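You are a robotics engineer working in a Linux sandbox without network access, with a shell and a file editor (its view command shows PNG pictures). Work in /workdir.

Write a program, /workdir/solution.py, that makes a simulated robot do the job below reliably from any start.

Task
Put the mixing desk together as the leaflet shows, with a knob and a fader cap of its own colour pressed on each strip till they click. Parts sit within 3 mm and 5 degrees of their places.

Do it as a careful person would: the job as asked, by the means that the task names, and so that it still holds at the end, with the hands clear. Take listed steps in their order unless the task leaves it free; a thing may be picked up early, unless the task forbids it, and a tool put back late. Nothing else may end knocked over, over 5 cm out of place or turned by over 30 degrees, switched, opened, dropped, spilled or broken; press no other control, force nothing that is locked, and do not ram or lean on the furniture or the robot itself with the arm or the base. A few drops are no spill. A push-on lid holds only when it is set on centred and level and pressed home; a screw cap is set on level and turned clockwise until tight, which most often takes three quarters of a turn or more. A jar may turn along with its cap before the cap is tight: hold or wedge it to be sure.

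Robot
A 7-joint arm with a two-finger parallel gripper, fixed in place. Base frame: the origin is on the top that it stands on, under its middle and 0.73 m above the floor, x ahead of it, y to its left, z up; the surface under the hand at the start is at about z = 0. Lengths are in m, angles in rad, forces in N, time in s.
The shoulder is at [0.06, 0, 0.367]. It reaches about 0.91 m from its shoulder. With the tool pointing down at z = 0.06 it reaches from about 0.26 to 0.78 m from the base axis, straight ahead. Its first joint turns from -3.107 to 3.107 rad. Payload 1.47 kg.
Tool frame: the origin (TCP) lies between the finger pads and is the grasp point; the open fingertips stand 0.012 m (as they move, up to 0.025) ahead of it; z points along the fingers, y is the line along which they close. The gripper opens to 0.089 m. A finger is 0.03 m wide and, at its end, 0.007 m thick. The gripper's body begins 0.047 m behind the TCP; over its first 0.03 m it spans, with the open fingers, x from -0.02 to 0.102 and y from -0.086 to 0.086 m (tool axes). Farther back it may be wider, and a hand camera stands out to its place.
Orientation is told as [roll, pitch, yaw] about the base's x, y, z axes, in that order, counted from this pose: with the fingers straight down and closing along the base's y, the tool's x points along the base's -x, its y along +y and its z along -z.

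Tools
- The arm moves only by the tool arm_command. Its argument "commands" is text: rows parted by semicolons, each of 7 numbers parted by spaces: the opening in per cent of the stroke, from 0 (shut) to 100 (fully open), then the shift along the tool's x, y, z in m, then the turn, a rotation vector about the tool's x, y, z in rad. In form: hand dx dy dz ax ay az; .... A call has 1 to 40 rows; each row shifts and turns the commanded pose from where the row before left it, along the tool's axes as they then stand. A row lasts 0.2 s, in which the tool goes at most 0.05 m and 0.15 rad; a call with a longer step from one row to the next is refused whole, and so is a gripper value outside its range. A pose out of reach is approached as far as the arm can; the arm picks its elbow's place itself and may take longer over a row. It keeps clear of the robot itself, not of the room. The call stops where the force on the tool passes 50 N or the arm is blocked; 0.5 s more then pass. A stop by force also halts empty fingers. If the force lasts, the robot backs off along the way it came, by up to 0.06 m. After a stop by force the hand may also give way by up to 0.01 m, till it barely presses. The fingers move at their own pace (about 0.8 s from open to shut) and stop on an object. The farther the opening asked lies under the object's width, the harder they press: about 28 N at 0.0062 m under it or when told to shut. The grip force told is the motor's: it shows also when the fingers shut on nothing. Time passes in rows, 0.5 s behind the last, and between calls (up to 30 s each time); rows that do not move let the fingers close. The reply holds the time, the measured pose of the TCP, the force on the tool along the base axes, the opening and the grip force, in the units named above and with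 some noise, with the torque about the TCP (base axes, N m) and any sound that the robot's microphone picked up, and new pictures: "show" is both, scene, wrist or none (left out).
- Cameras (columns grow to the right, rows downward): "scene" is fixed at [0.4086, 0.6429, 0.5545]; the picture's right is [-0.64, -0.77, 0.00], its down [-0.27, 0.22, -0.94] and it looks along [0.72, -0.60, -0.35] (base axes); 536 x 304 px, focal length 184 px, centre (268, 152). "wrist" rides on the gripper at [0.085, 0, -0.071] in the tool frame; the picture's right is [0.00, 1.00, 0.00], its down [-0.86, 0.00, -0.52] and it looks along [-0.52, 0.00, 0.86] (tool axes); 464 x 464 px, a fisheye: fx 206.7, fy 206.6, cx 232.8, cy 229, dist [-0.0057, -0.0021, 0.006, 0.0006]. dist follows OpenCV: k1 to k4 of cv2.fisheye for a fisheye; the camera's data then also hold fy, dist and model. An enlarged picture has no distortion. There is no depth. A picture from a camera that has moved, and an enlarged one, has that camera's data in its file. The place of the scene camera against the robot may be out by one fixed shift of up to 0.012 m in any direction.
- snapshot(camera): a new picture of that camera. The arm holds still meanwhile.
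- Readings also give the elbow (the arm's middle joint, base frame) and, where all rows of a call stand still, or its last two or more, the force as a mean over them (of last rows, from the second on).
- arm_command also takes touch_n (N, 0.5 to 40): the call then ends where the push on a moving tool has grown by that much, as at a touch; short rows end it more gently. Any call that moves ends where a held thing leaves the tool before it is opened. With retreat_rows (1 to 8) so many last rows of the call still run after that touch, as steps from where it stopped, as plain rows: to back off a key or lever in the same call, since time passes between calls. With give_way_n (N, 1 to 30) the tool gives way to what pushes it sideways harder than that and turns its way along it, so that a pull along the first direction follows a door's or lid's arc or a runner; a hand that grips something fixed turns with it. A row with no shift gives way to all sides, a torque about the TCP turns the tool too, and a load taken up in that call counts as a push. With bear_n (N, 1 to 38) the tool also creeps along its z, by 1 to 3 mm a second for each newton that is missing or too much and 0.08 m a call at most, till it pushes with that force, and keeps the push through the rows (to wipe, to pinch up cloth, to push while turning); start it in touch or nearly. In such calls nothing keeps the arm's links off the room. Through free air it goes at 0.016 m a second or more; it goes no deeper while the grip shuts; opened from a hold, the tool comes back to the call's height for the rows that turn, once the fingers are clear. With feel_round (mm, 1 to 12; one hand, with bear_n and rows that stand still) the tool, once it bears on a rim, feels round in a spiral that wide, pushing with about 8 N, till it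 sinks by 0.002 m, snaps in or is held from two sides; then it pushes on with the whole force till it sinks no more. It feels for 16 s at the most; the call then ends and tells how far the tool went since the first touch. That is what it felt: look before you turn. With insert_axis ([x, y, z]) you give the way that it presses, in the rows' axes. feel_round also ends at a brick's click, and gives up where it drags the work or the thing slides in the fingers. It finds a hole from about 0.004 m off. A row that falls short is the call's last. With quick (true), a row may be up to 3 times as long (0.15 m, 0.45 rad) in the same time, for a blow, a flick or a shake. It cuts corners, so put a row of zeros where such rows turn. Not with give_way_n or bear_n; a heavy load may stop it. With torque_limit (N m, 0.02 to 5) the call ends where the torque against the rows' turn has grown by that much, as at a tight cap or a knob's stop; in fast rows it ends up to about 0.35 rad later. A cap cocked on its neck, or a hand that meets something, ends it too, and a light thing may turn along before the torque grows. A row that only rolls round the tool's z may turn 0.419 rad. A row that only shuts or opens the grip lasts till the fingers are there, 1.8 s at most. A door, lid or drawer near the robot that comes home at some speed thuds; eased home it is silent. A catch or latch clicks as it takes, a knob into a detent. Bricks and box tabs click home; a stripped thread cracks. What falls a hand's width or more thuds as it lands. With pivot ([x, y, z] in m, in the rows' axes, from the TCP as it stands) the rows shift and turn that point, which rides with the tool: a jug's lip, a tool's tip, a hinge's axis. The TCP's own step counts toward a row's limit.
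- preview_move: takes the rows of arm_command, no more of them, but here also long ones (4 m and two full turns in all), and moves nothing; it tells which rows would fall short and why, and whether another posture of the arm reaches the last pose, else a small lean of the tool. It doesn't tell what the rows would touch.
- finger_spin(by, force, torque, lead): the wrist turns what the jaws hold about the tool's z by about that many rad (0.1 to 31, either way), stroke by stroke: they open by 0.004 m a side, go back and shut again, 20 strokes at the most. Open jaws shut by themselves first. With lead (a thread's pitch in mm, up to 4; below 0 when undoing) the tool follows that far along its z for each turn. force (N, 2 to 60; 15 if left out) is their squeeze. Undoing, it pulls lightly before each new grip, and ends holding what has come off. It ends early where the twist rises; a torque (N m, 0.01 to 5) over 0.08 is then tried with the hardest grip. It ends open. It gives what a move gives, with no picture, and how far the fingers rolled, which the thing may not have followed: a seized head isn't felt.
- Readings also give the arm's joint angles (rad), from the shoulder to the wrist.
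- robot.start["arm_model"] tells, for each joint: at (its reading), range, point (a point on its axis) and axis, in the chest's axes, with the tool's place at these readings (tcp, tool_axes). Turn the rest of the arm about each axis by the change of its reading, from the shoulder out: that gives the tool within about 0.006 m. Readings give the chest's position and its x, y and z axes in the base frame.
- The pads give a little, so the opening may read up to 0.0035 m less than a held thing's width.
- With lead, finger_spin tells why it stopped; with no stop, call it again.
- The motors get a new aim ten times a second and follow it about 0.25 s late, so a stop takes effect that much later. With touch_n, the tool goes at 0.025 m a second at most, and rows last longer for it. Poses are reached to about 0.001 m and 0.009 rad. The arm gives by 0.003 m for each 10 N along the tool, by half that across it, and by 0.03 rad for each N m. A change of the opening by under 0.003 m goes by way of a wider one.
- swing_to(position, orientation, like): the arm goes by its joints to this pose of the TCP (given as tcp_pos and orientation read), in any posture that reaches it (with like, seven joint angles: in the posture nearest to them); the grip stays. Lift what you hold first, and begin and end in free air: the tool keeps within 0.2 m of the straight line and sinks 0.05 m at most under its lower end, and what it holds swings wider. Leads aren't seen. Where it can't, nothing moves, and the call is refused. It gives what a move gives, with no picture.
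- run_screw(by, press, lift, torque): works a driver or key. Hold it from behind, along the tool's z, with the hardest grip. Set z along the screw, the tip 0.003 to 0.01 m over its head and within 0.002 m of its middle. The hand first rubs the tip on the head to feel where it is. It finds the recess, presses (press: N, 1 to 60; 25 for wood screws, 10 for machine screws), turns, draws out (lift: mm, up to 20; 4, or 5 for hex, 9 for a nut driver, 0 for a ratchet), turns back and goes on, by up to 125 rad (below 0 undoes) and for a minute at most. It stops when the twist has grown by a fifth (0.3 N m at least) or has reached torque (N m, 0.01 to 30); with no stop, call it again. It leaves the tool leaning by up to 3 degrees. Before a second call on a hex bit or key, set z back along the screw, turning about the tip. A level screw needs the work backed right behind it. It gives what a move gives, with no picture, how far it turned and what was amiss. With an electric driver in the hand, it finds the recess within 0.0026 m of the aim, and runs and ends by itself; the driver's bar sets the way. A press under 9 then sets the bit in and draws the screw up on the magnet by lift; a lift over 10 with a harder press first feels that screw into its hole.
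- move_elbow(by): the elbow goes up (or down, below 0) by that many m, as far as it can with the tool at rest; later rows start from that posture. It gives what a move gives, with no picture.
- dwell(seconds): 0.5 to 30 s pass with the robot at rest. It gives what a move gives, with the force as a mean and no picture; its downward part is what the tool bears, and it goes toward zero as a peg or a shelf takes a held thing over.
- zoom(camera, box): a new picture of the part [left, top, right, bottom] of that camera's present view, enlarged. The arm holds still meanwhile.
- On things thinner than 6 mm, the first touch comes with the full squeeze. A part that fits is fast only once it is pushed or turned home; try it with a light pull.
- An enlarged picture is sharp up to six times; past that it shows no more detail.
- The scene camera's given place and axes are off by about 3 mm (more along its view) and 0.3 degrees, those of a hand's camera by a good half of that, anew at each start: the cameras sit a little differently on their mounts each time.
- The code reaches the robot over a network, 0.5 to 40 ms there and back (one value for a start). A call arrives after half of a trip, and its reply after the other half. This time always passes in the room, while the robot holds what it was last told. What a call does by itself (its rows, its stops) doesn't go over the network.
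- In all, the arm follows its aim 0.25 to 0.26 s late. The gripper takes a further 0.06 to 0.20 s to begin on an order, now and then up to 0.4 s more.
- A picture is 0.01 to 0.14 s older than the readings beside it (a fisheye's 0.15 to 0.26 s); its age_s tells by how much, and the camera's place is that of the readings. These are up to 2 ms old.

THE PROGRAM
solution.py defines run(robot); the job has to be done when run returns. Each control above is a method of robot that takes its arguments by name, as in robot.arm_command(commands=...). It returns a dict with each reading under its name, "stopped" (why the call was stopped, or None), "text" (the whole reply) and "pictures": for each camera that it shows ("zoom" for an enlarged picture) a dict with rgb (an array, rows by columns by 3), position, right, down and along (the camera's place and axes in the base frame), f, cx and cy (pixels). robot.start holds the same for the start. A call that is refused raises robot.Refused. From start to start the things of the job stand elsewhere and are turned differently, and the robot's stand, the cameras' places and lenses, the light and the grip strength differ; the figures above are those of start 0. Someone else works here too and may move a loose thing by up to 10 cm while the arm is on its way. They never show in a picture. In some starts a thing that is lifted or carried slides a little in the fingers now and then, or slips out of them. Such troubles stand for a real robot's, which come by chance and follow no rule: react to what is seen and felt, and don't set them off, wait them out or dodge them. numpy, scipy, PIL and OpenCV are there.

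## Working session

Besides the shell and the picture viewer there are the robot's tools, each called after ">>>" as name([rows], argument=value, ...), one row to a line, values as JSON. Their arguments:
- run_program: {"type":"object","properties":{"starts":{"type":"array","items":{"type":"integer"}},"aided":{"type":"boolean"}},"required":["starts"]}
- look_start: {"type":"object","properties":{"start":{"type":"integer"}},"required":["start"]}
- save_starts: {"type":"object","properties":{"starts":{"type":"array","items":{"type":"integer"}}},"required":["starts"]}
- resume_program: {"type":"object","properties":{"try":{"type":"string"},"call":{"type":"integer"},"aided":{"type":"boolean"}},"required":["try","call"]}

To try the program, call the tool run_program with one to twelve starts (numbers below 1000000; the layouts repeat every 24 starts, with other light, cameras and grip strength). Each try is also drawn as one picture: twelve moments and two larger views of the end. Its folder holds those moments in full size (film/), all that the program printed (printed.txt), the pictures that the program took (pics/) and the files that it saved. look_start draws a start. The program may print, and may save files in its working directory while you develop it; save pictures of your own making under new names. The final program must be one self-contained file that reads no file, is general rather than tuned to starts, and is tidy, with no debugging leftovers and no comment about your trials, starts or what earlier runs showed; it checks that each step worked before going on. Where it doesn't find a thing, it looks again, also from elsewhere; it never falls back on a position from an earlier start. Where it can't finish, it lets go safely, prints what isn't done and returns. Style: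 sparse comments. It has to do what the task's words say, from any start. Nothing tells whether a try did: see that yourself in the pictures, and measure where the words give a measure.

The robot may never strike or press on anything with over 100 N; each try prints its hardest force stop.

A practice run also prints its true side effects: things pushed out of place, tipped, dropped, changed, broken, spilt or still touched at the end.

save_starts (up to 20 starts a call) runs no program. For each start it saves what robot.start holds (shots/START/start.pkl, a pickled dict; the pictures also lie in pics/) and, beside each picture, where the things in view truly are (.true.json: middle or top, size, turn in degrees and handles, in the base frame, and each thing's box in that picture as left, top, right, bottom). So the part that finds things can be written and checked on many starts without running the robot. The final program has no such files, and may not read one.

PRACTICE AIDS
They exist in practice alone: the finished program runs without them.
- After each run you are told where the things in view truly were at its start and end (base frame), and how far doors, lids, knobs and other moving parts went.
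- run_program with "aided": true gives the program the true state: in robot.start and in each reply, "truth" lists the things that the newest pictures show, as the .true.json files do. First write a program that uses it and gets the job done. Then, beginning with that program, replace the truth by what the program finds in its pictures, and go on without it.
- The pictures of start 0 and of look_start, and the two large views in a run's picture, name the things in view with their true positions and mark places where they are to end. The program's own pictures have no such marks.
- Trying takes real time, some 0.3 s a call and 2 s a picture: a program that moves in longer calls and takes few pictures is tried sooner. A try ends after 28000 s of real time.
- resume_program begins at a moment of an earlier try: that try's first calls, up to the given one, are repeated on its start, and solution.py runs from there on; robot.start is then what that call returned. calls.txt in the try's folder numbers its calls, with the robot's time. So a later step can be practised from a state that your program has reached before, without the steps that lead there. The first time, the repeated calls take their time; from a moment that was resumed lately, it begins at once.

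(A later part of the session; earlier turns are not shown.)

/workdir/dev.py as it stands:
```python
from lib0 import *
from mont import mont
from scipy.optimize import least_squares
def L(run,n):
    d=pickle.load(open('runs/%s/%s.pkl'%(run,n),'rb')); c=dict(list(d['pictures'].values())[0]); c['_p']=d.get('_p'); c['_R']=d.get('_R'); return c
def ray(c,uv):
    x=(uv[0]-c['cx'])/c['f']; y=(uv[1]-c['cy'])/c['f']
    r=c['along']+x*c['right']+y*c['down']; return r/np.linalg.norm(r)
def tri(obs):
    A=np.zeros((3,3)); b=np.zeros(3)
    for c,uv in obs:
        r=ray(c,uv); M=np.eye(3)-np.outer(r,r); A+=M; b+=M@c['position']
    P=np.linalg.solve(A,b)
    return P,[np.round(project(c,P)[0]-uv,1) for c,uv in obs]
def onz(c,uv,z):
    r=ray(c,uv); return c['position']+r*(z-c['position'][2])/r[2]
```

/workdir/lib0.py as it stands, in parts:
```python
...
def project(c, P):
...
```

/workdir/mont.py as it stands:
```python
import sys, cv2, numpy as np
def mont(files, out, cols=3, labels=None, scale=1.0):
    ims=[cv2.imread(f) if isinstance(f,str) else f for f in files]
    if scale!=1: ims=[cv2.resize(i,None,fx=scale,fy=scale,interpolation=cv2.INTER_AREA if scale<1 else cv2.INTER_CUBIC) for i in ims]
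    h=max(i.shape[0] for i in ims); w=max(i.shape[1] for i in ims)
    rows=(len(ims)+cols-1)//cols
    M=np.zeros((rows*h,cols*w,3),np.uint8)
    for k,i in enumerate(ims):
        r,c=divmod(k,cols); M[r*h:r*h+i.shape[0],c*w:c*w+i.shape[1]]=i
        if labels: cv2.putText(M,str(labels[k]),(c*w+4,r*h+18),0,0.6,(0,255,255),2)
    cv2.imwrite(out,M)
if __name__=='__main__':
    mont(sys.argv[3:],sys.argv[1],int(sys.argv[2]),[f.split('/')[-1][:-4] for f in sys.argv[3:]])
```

View /workdir/v/a.png

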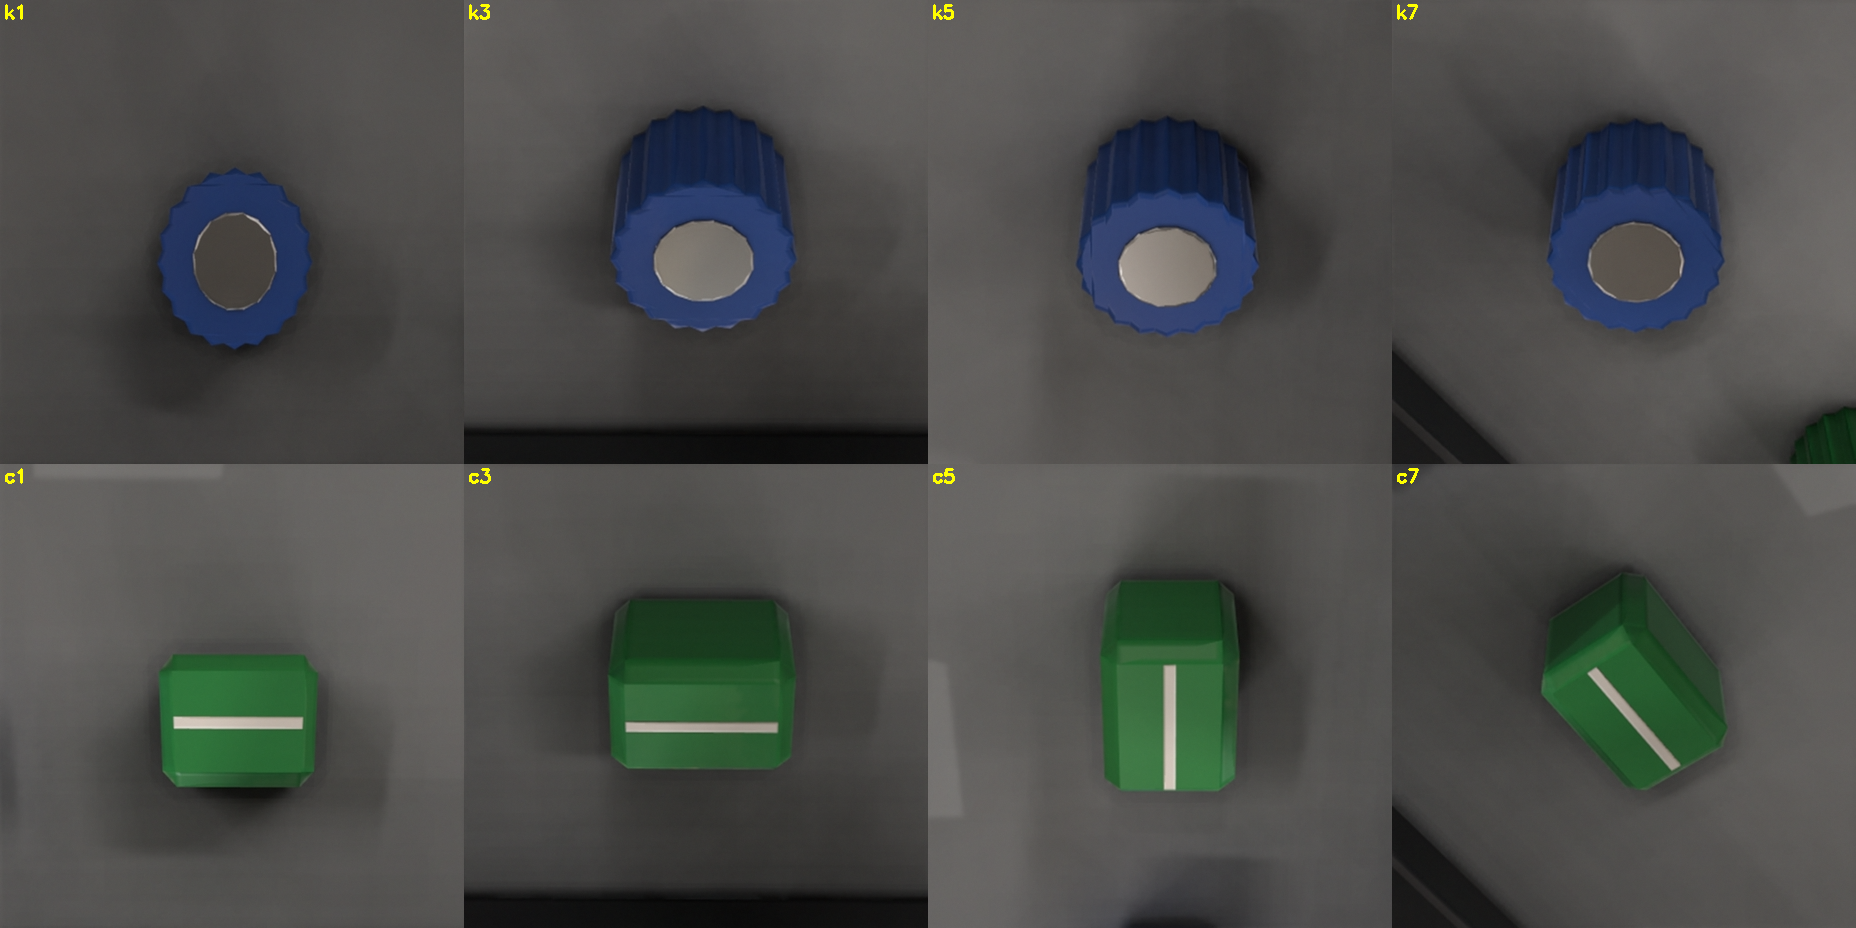

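View /workdir/v/b.png

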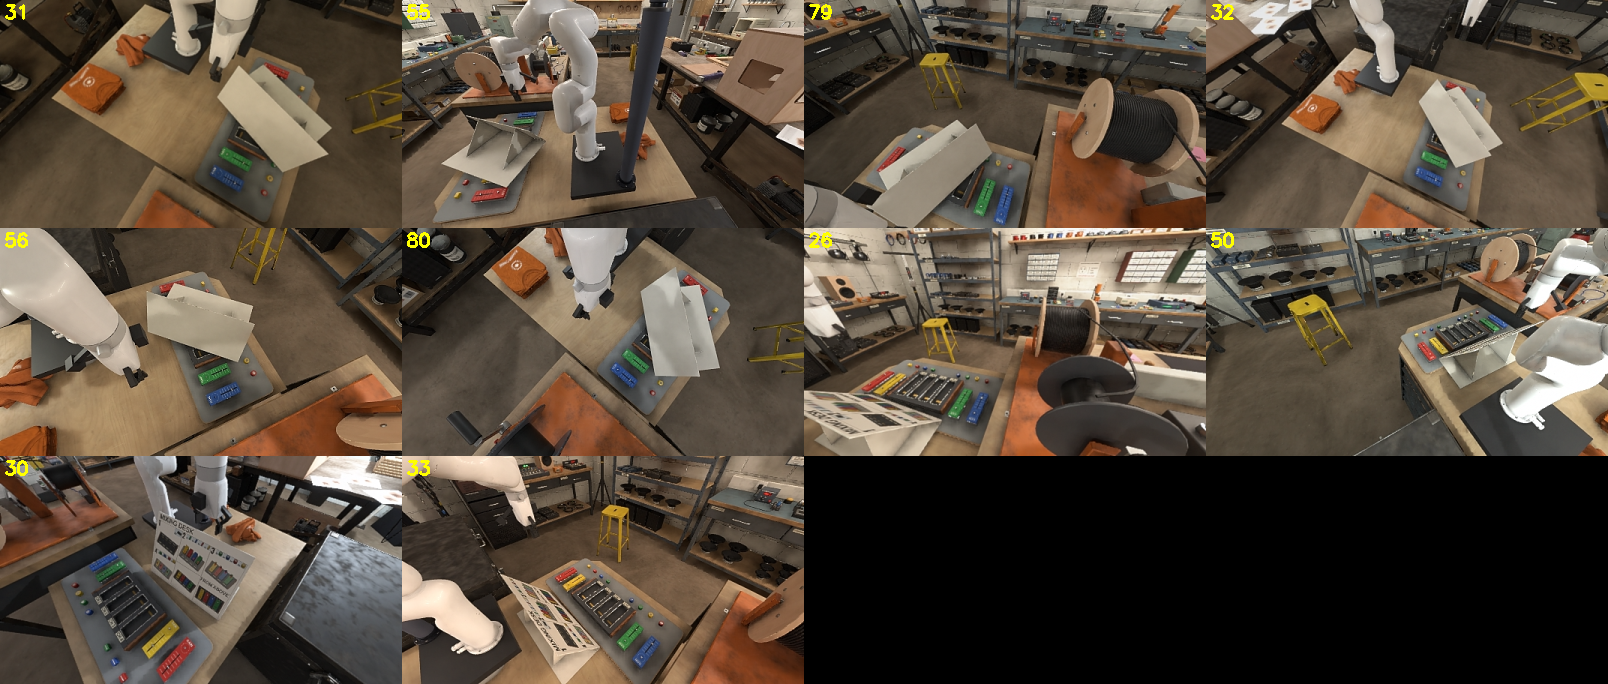

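```bash
cd /workdir; cat > ba.py <<'E'
# offline: bundle fit of dimensions + camera mount on start 20 pictures
from dev import *
from scipy.ndimage import map_coordinates
np.set_printoptions(precision=3,suppress=True,linewidth=200)
def rect(cx,cy,hx,hy,z,ch,nx=4,ny=4):
    P=[];N=[]
    for s in (-1,1):
        for t in np.linspace(-.8,.8,ny): P.append([cx+s*hx,cy+t*hy,z]);N.append([s,0,0])
        for t in np.linspace(-.8,.8,nx): P.append([cx+t*hx,cy+s*hy,z]);N.append([0,s,0])
    return np.array(P),np.array(N,float),[ch]*len(P)
def circ(cx,r,z,ch,s=1,n=24):
    a=np.arange(n)*2*np.pi/n; N=np.stack([np.cos(a),np.sin(a),0*a],1)
    return N*r+[cx,0,z],N*s,[ch]*n
def cat(L): return np.vstack([l[0] for l in L]),np.vstack([l[1] for l in L]),sum([l[2] for l in L],[])
D=dict(lx=.0785,lhx=.007,lhy=.0202,pitch=.066,fz=.041,ox=-.044,ohx=.0035,ohy=.014,oz=.023,
  t0=-.0097,tp=.011,thx=.0004,thy=.0158,sx=.0233,shx=.036,shy=.002,rx=-.038,rr=.0148,rw=.00025,sz=.044,
  kr=.006,kz=.029,chx=.0008,chy=.009,cz=.029)
def models(d):
    F=cat([rect(d['lx'],(i-1.5)*d['pitch'],d['lhx'],d['lhy'],d['fz'],'w') for i in range(4)]+[rect(d['ox'],(i-1.5)*d['pitch'],d['ohx'],d['ohy'],d['oz'],'c') for i in range(4)])
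    S=cat([rect(d['t0']+i*d['tp'],0,d['thx'],d['thy'],d['sz'],'w',1,6) for i in range(7)]+[rect(d['sx'],0,d['shx'],d['shy'],d['sz'],'d',12,2),circ(d['rx'],d['rr']+d['rw'],d['sz'],'w'),circ(d['rx'],d['rr']-d['rw'],d['sz'],'w',-1)])
    K=circ(0,d['kr'],d['kz'],'c',-1,40); C=rect(0,0,d['chx'],d['chy'],d['cz'],'w',2,10)
    o=lambda m,t:(m[0]+[*t,0],m[1],m[2])
    return dict(f=o(F,(.53,-.165)),s=o(S,(.505,-.46)),k=o(K,(.662,-.255)),c=o(C,(.662,-.075)))
V=[]
for i in range(36):
    if i%9: V.append(('f',L('005_start20','f%d'%i),i//9))
for i in range(12):
    if i%3: V.append(('s',L('005_start20','s%d'%i),4+i//3))
for i in (1,3,5,7): V.append(('k',L('009_start20','k%d'%i),8+i//2)); V.append(('c',L('009_start20','c%d'%i),12+i//2))
keys=list(D); nv=16
def unpack(x): return x[:6],dict(zip(keys,np.array(list(D.values()))+x[6:6+len(keys)]*1e-3)),x[6+len(keys):].reshape(nv,6)
def cam(c,m):
    R=c['_R']; Q=R@Rot.from_rotvec(m[3:]*1e-3).as_matrix()@R.T
    c=dict(c); c['position']=c['position']+R@m[:3]*1e-3
    for k in('right','down','along'): c[k]=Q@c[k]
    return c
for _,c,_ in V:
    g=cv2.GaussianBlur(c['rgb'].astype(np.float32),(0,0),1); c['ch']=dict(w=g.min(2),d=-g.max(2),c=g.max(2)-g.min(2))
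x=np.zeros(6+len(keys)+nv*6)
for reach in (14,8,4,3):
    m,d,pv=unpack(x); M=models(d); obs=[]
    for k,c,j in V:
        cc=cam(c,m+pv[j]); P,N,ch=M[k]; uv=project(cc,P); T=np.cross([0,0,1],N); t=project(cc,P+T*1e-4)-uv; n=np.stack([t[:,1],-t[:,0]],1); n/=np.linalg.norm(n,axis=1)[:,None]
        n*=np.sign(((project(cc,P+N*1e-4)-uv)*n).sum(1))[:,None]
        s=np.arange(-reach,reach+.1,.5); I=[];U=[]
        for i in range(len(P)):
            if not(15<uv[i].min() and uv[i].max()<449): continue
            q=uv[i]+s[:,None]*n[i]; pr=map_coordinates(c['ch'][ch[i]],[q[:,1],q[:,0]],order=1); g=pr[:-2]-pr[2:]; b=g.argmax()
            if g[b]<6 or b in(0,len(g)-1): continue
            I.append(i);U.append(uv[i]+n[i]*(s[b+1]+.25*(g[b-1]-g[b+1])/(g[b-1]-2*g[b]+g[b+1]-1e-9)))
        if I: obs.append((k,c,j,np.array(I),np.array(U),n[I]))
    def res(x,full=True):
        m,d,pv=unpack(x); M=models(d)
        r=[((project(cam(c,m+pv[j]),M[k][0][I])-U)*n).sum(1) for k,c,j,I,U,n in obs]
        if not full: return r
        r=np.concatenate(r); r=np.sign(r)*np.sqrt(np.log1p((r/.7)**2))
        return np.concatenate([r,(pv/[.3,.3,.3,1,1,1]).ravel(),m/3,x[6:6+len(keys)]/3,[(d['sz']-.044)*1e4]])
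    x=least_squares(res,x,max_nfev=12).x
    r=np.concatenate(res(x,False)); print(reach,len(r),np.median(abs(r)))
m,d,pv=unpack(x); print(m); print({k:round(v*1e3,2) for k,v in d.items()}); print(pv)
E
time python3 ba.py
```

```text
14 1913 0.15624588762364022
8 1958 0.1459585860767466
4 1954 0.1457863555860227
3 1950 0.14530509784458462
[-1.517 -0.003  0.499  3.546  3.242 -0.124]
{'lx': np.float64(78.53), 'lhx': np.float64(7.03), 'lhy': np.float64(20.02), 'pitch': np.float64(65.91), 'fz': np.float64(41.95), 'ox': np.float64(-43.2), 'ohx': np.float64(3.54), 'ohy': np.float64(14.0), 'oz': np.float64(23.7), 't0': np.float64(-10.09), 'tp': np.float64(10.91), 'thx': np.float64(0.48), 'thy': np.float64(15.72), 'sx': np.float64(22.66), 'shx': np.float64(35.67), 'shy': np.float64(2.01), 'rx': np.float64(-37.73), 'rr': np.float64(14.62), 'rw': np.float64(0.33), 'sz': np.float64(44.01), 'kr': np.float64(5.93), 'kz': np.float64(29.74), 'chx': np.float64(0.71), 'chy': np.float64(9.03), 'cz': np.float64(29.52)}
[[ 0.114  0.236 -0.216 -0.216 -0.672 -0.883]
 [-0.034  0.247  0.01  -0.13   0.257 -0.353]
 [ 0.488 -0.128  0.283  0.823  0.534  0.416]
 [-0.528 -0.227 -0.075  0.855 -0.262  0.039]
 [-0.116  0.257  0.042 -0.415  0.064 -0.42 ]
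 [-0.192  0.239  0.151 -0.285 -0.143  0.286]
 [ 0.206  0.459 -0.561 -1.525 -0.991 -0.972]
 [ 0.099 -0.632  0.361  0.923  1.246  0.913]
 [ 0.071  0.049 -0.186 -0.08   0.113 -0.001]
 [-0.14   0.058  0.083 -0.065  0.042 -0.052]
 [ 0.388 -0.284  0.085  0.345  0.572  0.263]
 [-0.301 -0.302  0.025  0.393 -0.233  0.278]
 [-0.054  0.31   0.027 -0.48  -0.084  0.026]
 [ 0.176  0.051  0.087 -0.153  0.29   0.071]
 [ 0.057 -0.214  0.053  0.266  0.142  0.196]
 [-0.25  -0.119 -0.163  0.138 -0.514  0.181]]
real	0m24.927s
user	0m26.722s
sys	0m1.776s
```

```bash
cd /workdir; cat > col.py <<'E'
from dev import *
import json,glob,os
np.set_printoptions(precision=2,suppress=True,linewidth=200)
out=[];lab=[]
for s in sorted(int(x) for x in os.listdir('shots')):
    d=pickle.load(open(f'shots/{s}/start.pkl','rb')); c=d['pictures']['wrist']; im=c['rgb'].astype(np.float32)
    w=np.median(im[385:440,190:290].reshape(-1,3),0); g=w.mean()/w
    hsv=cv2.cvtColor(im*g.astype(np.float32),cv2.COLOR_RGB2HSV)
    T={}
    for f in glob.glob(f'shots/{s}/pics/*.true.json'):
        for t in json.load(open(f))['things']: T[t['name']]=t
    r=[]
    for col in('red','yellow','green','blue'):
        t=T.get(col+' channel strip')
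        if not t: r.append('-'); continue
        P=np.array([[t['centre'][0]+x,t['centre'][1]+y,0.044] for x in np.linspace(-.05,.05,15) for y in(-.012,.012)])
        uv=project(c,P).round().astype(int).clip(0,463); r.append(np.median(hsv[uv[:,1],uv[:,0]],0))
    t=T.get('small mixing desk frame'); b='-'
    if t:
        P=np.array([[t['centre'][0]+.11,t['centre'][1]+y,0.011] for y in np.linspace(-.3,.3,40)]); uv=project(c,P).round().astype(int).clip(0,463); b=np.median(hsv[uv[:,1],uv[:,0]],0)
    print(s,w,*r,b)
    H,S,V=cv2.split(hsv); o=(im*0.3*200/w.mean()*.6).clip(0,255).astype(np.uint8)
    for (h,tol,sm),cc in zip([(358,12,.55),(48,10,.6),(135,30,.4),(220,20,.45)],[(255,0,0),(255,255,0),(0,255,0),(0,80,255)]):
        o[(abs((H-h+180)%360-180)<tol)&(S>sm)&(V*S>12)]=cc
    if s in(0,2,5,6,10,12,14,19,20,21,22,23): out.append(o[:370,:,::-1]);lab.append(s)
mont(out,'v/a.png',4,lab)
E
python3 col.py
```

```text
0 [116. 109. 127.] [  3.35   0.63 100.14] [ 45.85   0.7  117.33] [128.91   0.52  60.82] [222.02   0.59  65.13] [46.25  0.06 48.55]
1 [216. 217. 212.] [  4.19   0.72 175.19] [ 46.31   0.77 207.04] [126.47   0.43 114.93] [220.23   0.61 104.96] [ 40.06   0.05 103.52]
2 [173. 159. 146.] [  3.12   0.62 198.02] [ 49.61   0.7  225.18] [134.29   0.45 156.83] [221.15   0.57 150.6 ] [ 93.45   0.06 122.82]
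3 [120. 106.  98.] [  2.28   0.61 147.15] [ 49.6    0.69 172.8 ] [134.43   0.5   99.85] [221.91   0.64 115.71] [204.16   0.07  92.57]
4 [160. 153. 143.] [  4.75   0.68 115.9 ] [ 46.88   0.75 139.17] [125.53   0.48  76.5 ] [221.79   0.55  76.53] [47.3   0.07 66.56]
5 [190. 211. 222.] [  3.64   0.66 175.97] [ 47.     0.73 208.76] [130.72   0.51 121.06] [219.35   0.64 121.61] [ 86.51   0.03 105.8 ]
6 [255. 255. 255.] [25.71  0.21 35.  ] [ 44.29   0.74 195.5 ] [24.   0.1 57.5] [221.59   0.53 154.5 ] [30.    0.12 88.  ]
7 [171. 170. 168.] [  4.43   0.63 128.99] - [128.53   0.49 109.29] [220.61   0.6  102.  ] [ 40.24   0.12 158.26]
8 [143.  138.5 132.5] [  3.48   0.63 174.67] [ 44.69   0.09 198.8 ] [41.1   0.17 85.41] [39.58  0.31 34.74] -
9 [190. 189. 188.] [  4.55   0.61 149.21] [ 46.5    0.67 174.08] [128.57   0.5  102.  ] [220.87   0.56 123.65] [51.81  0.06 81.78]
10 [231. 225. 204.] [  4.19   0.7  195.24] [ 46.61   0.72 230.  ] [126.54   0.36 139.33] [222.64   0.51 121.86] -
11 [176. 184. 193.] [  2.86   0.58 151.34] [46.63  0.04 42.05] [131.31   0.49  85.15] [220.7    0.58  86.91] -
12 [187. 181. 183.] [  4.1    0.65 120.81] [ 45.83   0.73 145.85] [127.98   0.49  76.1 ] [221.56   0.57  80.79] [38.82  0.07 62.89]
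13 [94. 88. 82.] [  3.     0.64 110.  ] [ 50.35   0.73 134.81] [134.64   0.49  81.  ] [221.26   0.63  75.66] [190.12   0.07  69.45]
14 [203. 194. 178.] [  4.23   0.67 147.76] [ 46.57   0.75 176.56] [126.67   0.5   92.38] [222.24   0.57  95.29] [38.93  0.06 76.48]
15 [155. 140. 133.] [  4.19   0.67 134.38] [ 47.09   0.72 165.68] [126.28   0.42 108.02] [223.44   0.48 107.27] [44.19  0.08 89.17]
16 [174. 170. 165.] [  4.18   0.7  181.86] [ 47.56   0.74 215.01] [128.65   0.43 127.25] [220.05   0.58 117.22] [ 82.15   0.03 107.79]
18 [166. 162. 158.] [  4.36   0.64 156.14] [37.2   0.17 37.08] [30.74  0.15 31.23] [221.01   0.54 120.99] [46.03  0.12 62.46]
19 [209. 174. 146.] [  4.16   0.59 138.37] [ 45.6    0.66 161.99] [124.76   0.47  85.63] [36.03  0.24 34.17] [33.21  0.11 75.09]
20 [159. 151. 143.] [  2.57   0.65 166.19] [ 48.29   0.72 199.91] [133.58   0.53 110.  ] [221.42   0.66 115.1 ] [211.59   0.05  90.28]
21 [169. 165. 160.] [  4.     0.61 158.82] [ 48.     0.68 186.1 ] [130.72   0.48 122.25] [221.     0.45  51.46] [75.75  0.05 95.31]
22 [180. 178. 166.] [  3.85   0.67 140.7 ] [ 45.93   0.72 169.81] [128.11   0.5   95.18] [222.4    0.56  97.33] [34.38  0.04 82.48]
23 [184. 177. 172.] [  4.01   0.59 152.08] [ 46.57   0.68 187.81] [127.43   0.43 113.43] [221.91   0.54 105.36] [42.99  0.09 93.95]
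24 [189. 190. 181.] [  3.84   0.67 134.32] [ 45.92   0.74 159.01] [126.69   0.45  84.49] [223.21   0.52  84.57] [36.65  0.13 67.65]
25 [138. 125. 111.] [  2.39   0.64 174.35] [ 52.44   0.71 203.26] [137.3    0.47 132.15] [222.08   0.6  139.83] [203.46   0.09 106.14]
26 [216. 210. 194.] [  4.09   0.73 192.31] [ 46.42   0.75 217.67] [127.04   0.38 136.79] [222.34   0.57 119.85] [ 35.24   0.05 126.3 ]
30 [185. 191. 200.] [31.78  0.15 92.37] [35.59  0.22 84.58] [61.78  0.04 32.17] [ 40.21   0.09 141.15] -
31 [170. 167. 148.] [  4.05   0.66 136.47] - [128.29   0.47 104.07] [222.16   0.56 102.68] [ 31.57   0.12 141.7 ]
32 [211. 206. 201.] [  4.29   0.69 166.46] [ 39.69   0.12 197.21] [126.5    0.39 138.5 ] [221.26   0.55 129.65] -
33 [154. 153. 151.] [  4.22   0.69 148.7 ] [ 46.67   0.71 175.47] [127.06   0.38 112.75] [221.56   0.51 102.62] -
48 [142. 144. 145.] [  2.84   0.72 163.4 ] [ 48.14   0.76 197.29] [133.39   0.49 110.74] [221.17   0.63 107.01] [206.98   0.05  92.14]
50 [201. 205. 202.] [  3.92   0.66 138.14] [ 44.86   0.71 140.66] [129.25   0.5   89.96] [219.97   0.55  97.32] [41.23  0.09 68.56]
55 [157. 154. 153.] [  3.89   0.59 146.29] [ 46.23   0.09 175.35] [130.02   0.48 121.52] [220.55   0.59 125.35] [ 46.22   0.1  162.06]
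56 [238. 221. 199.] [ 37.74   0.09 191.69] - [128.13   0.49 116.61] [221.48   0.6  130.61] [ 38.02   0.1  159.43]
79 [192. 183. 173.] [  4.53   0.59 133.19] - [127.24   0.5   95.83] [221.67   0.59 107.7 ] [30.46  0.19 98.47]
80 [214. 218. 217.] [ 39.68   0.09 201.17] - [131.01   0.52 119.08] [220.82   0.61 131.1 ] [ 38.99   0.1  149.11]
1000 [181. 184. 185.] [  6.12   0.61 141.3 ] [ 45.02   0.62 179.28] [129.13   0.49  97.64] [222.2    0.54 105.54] -
```

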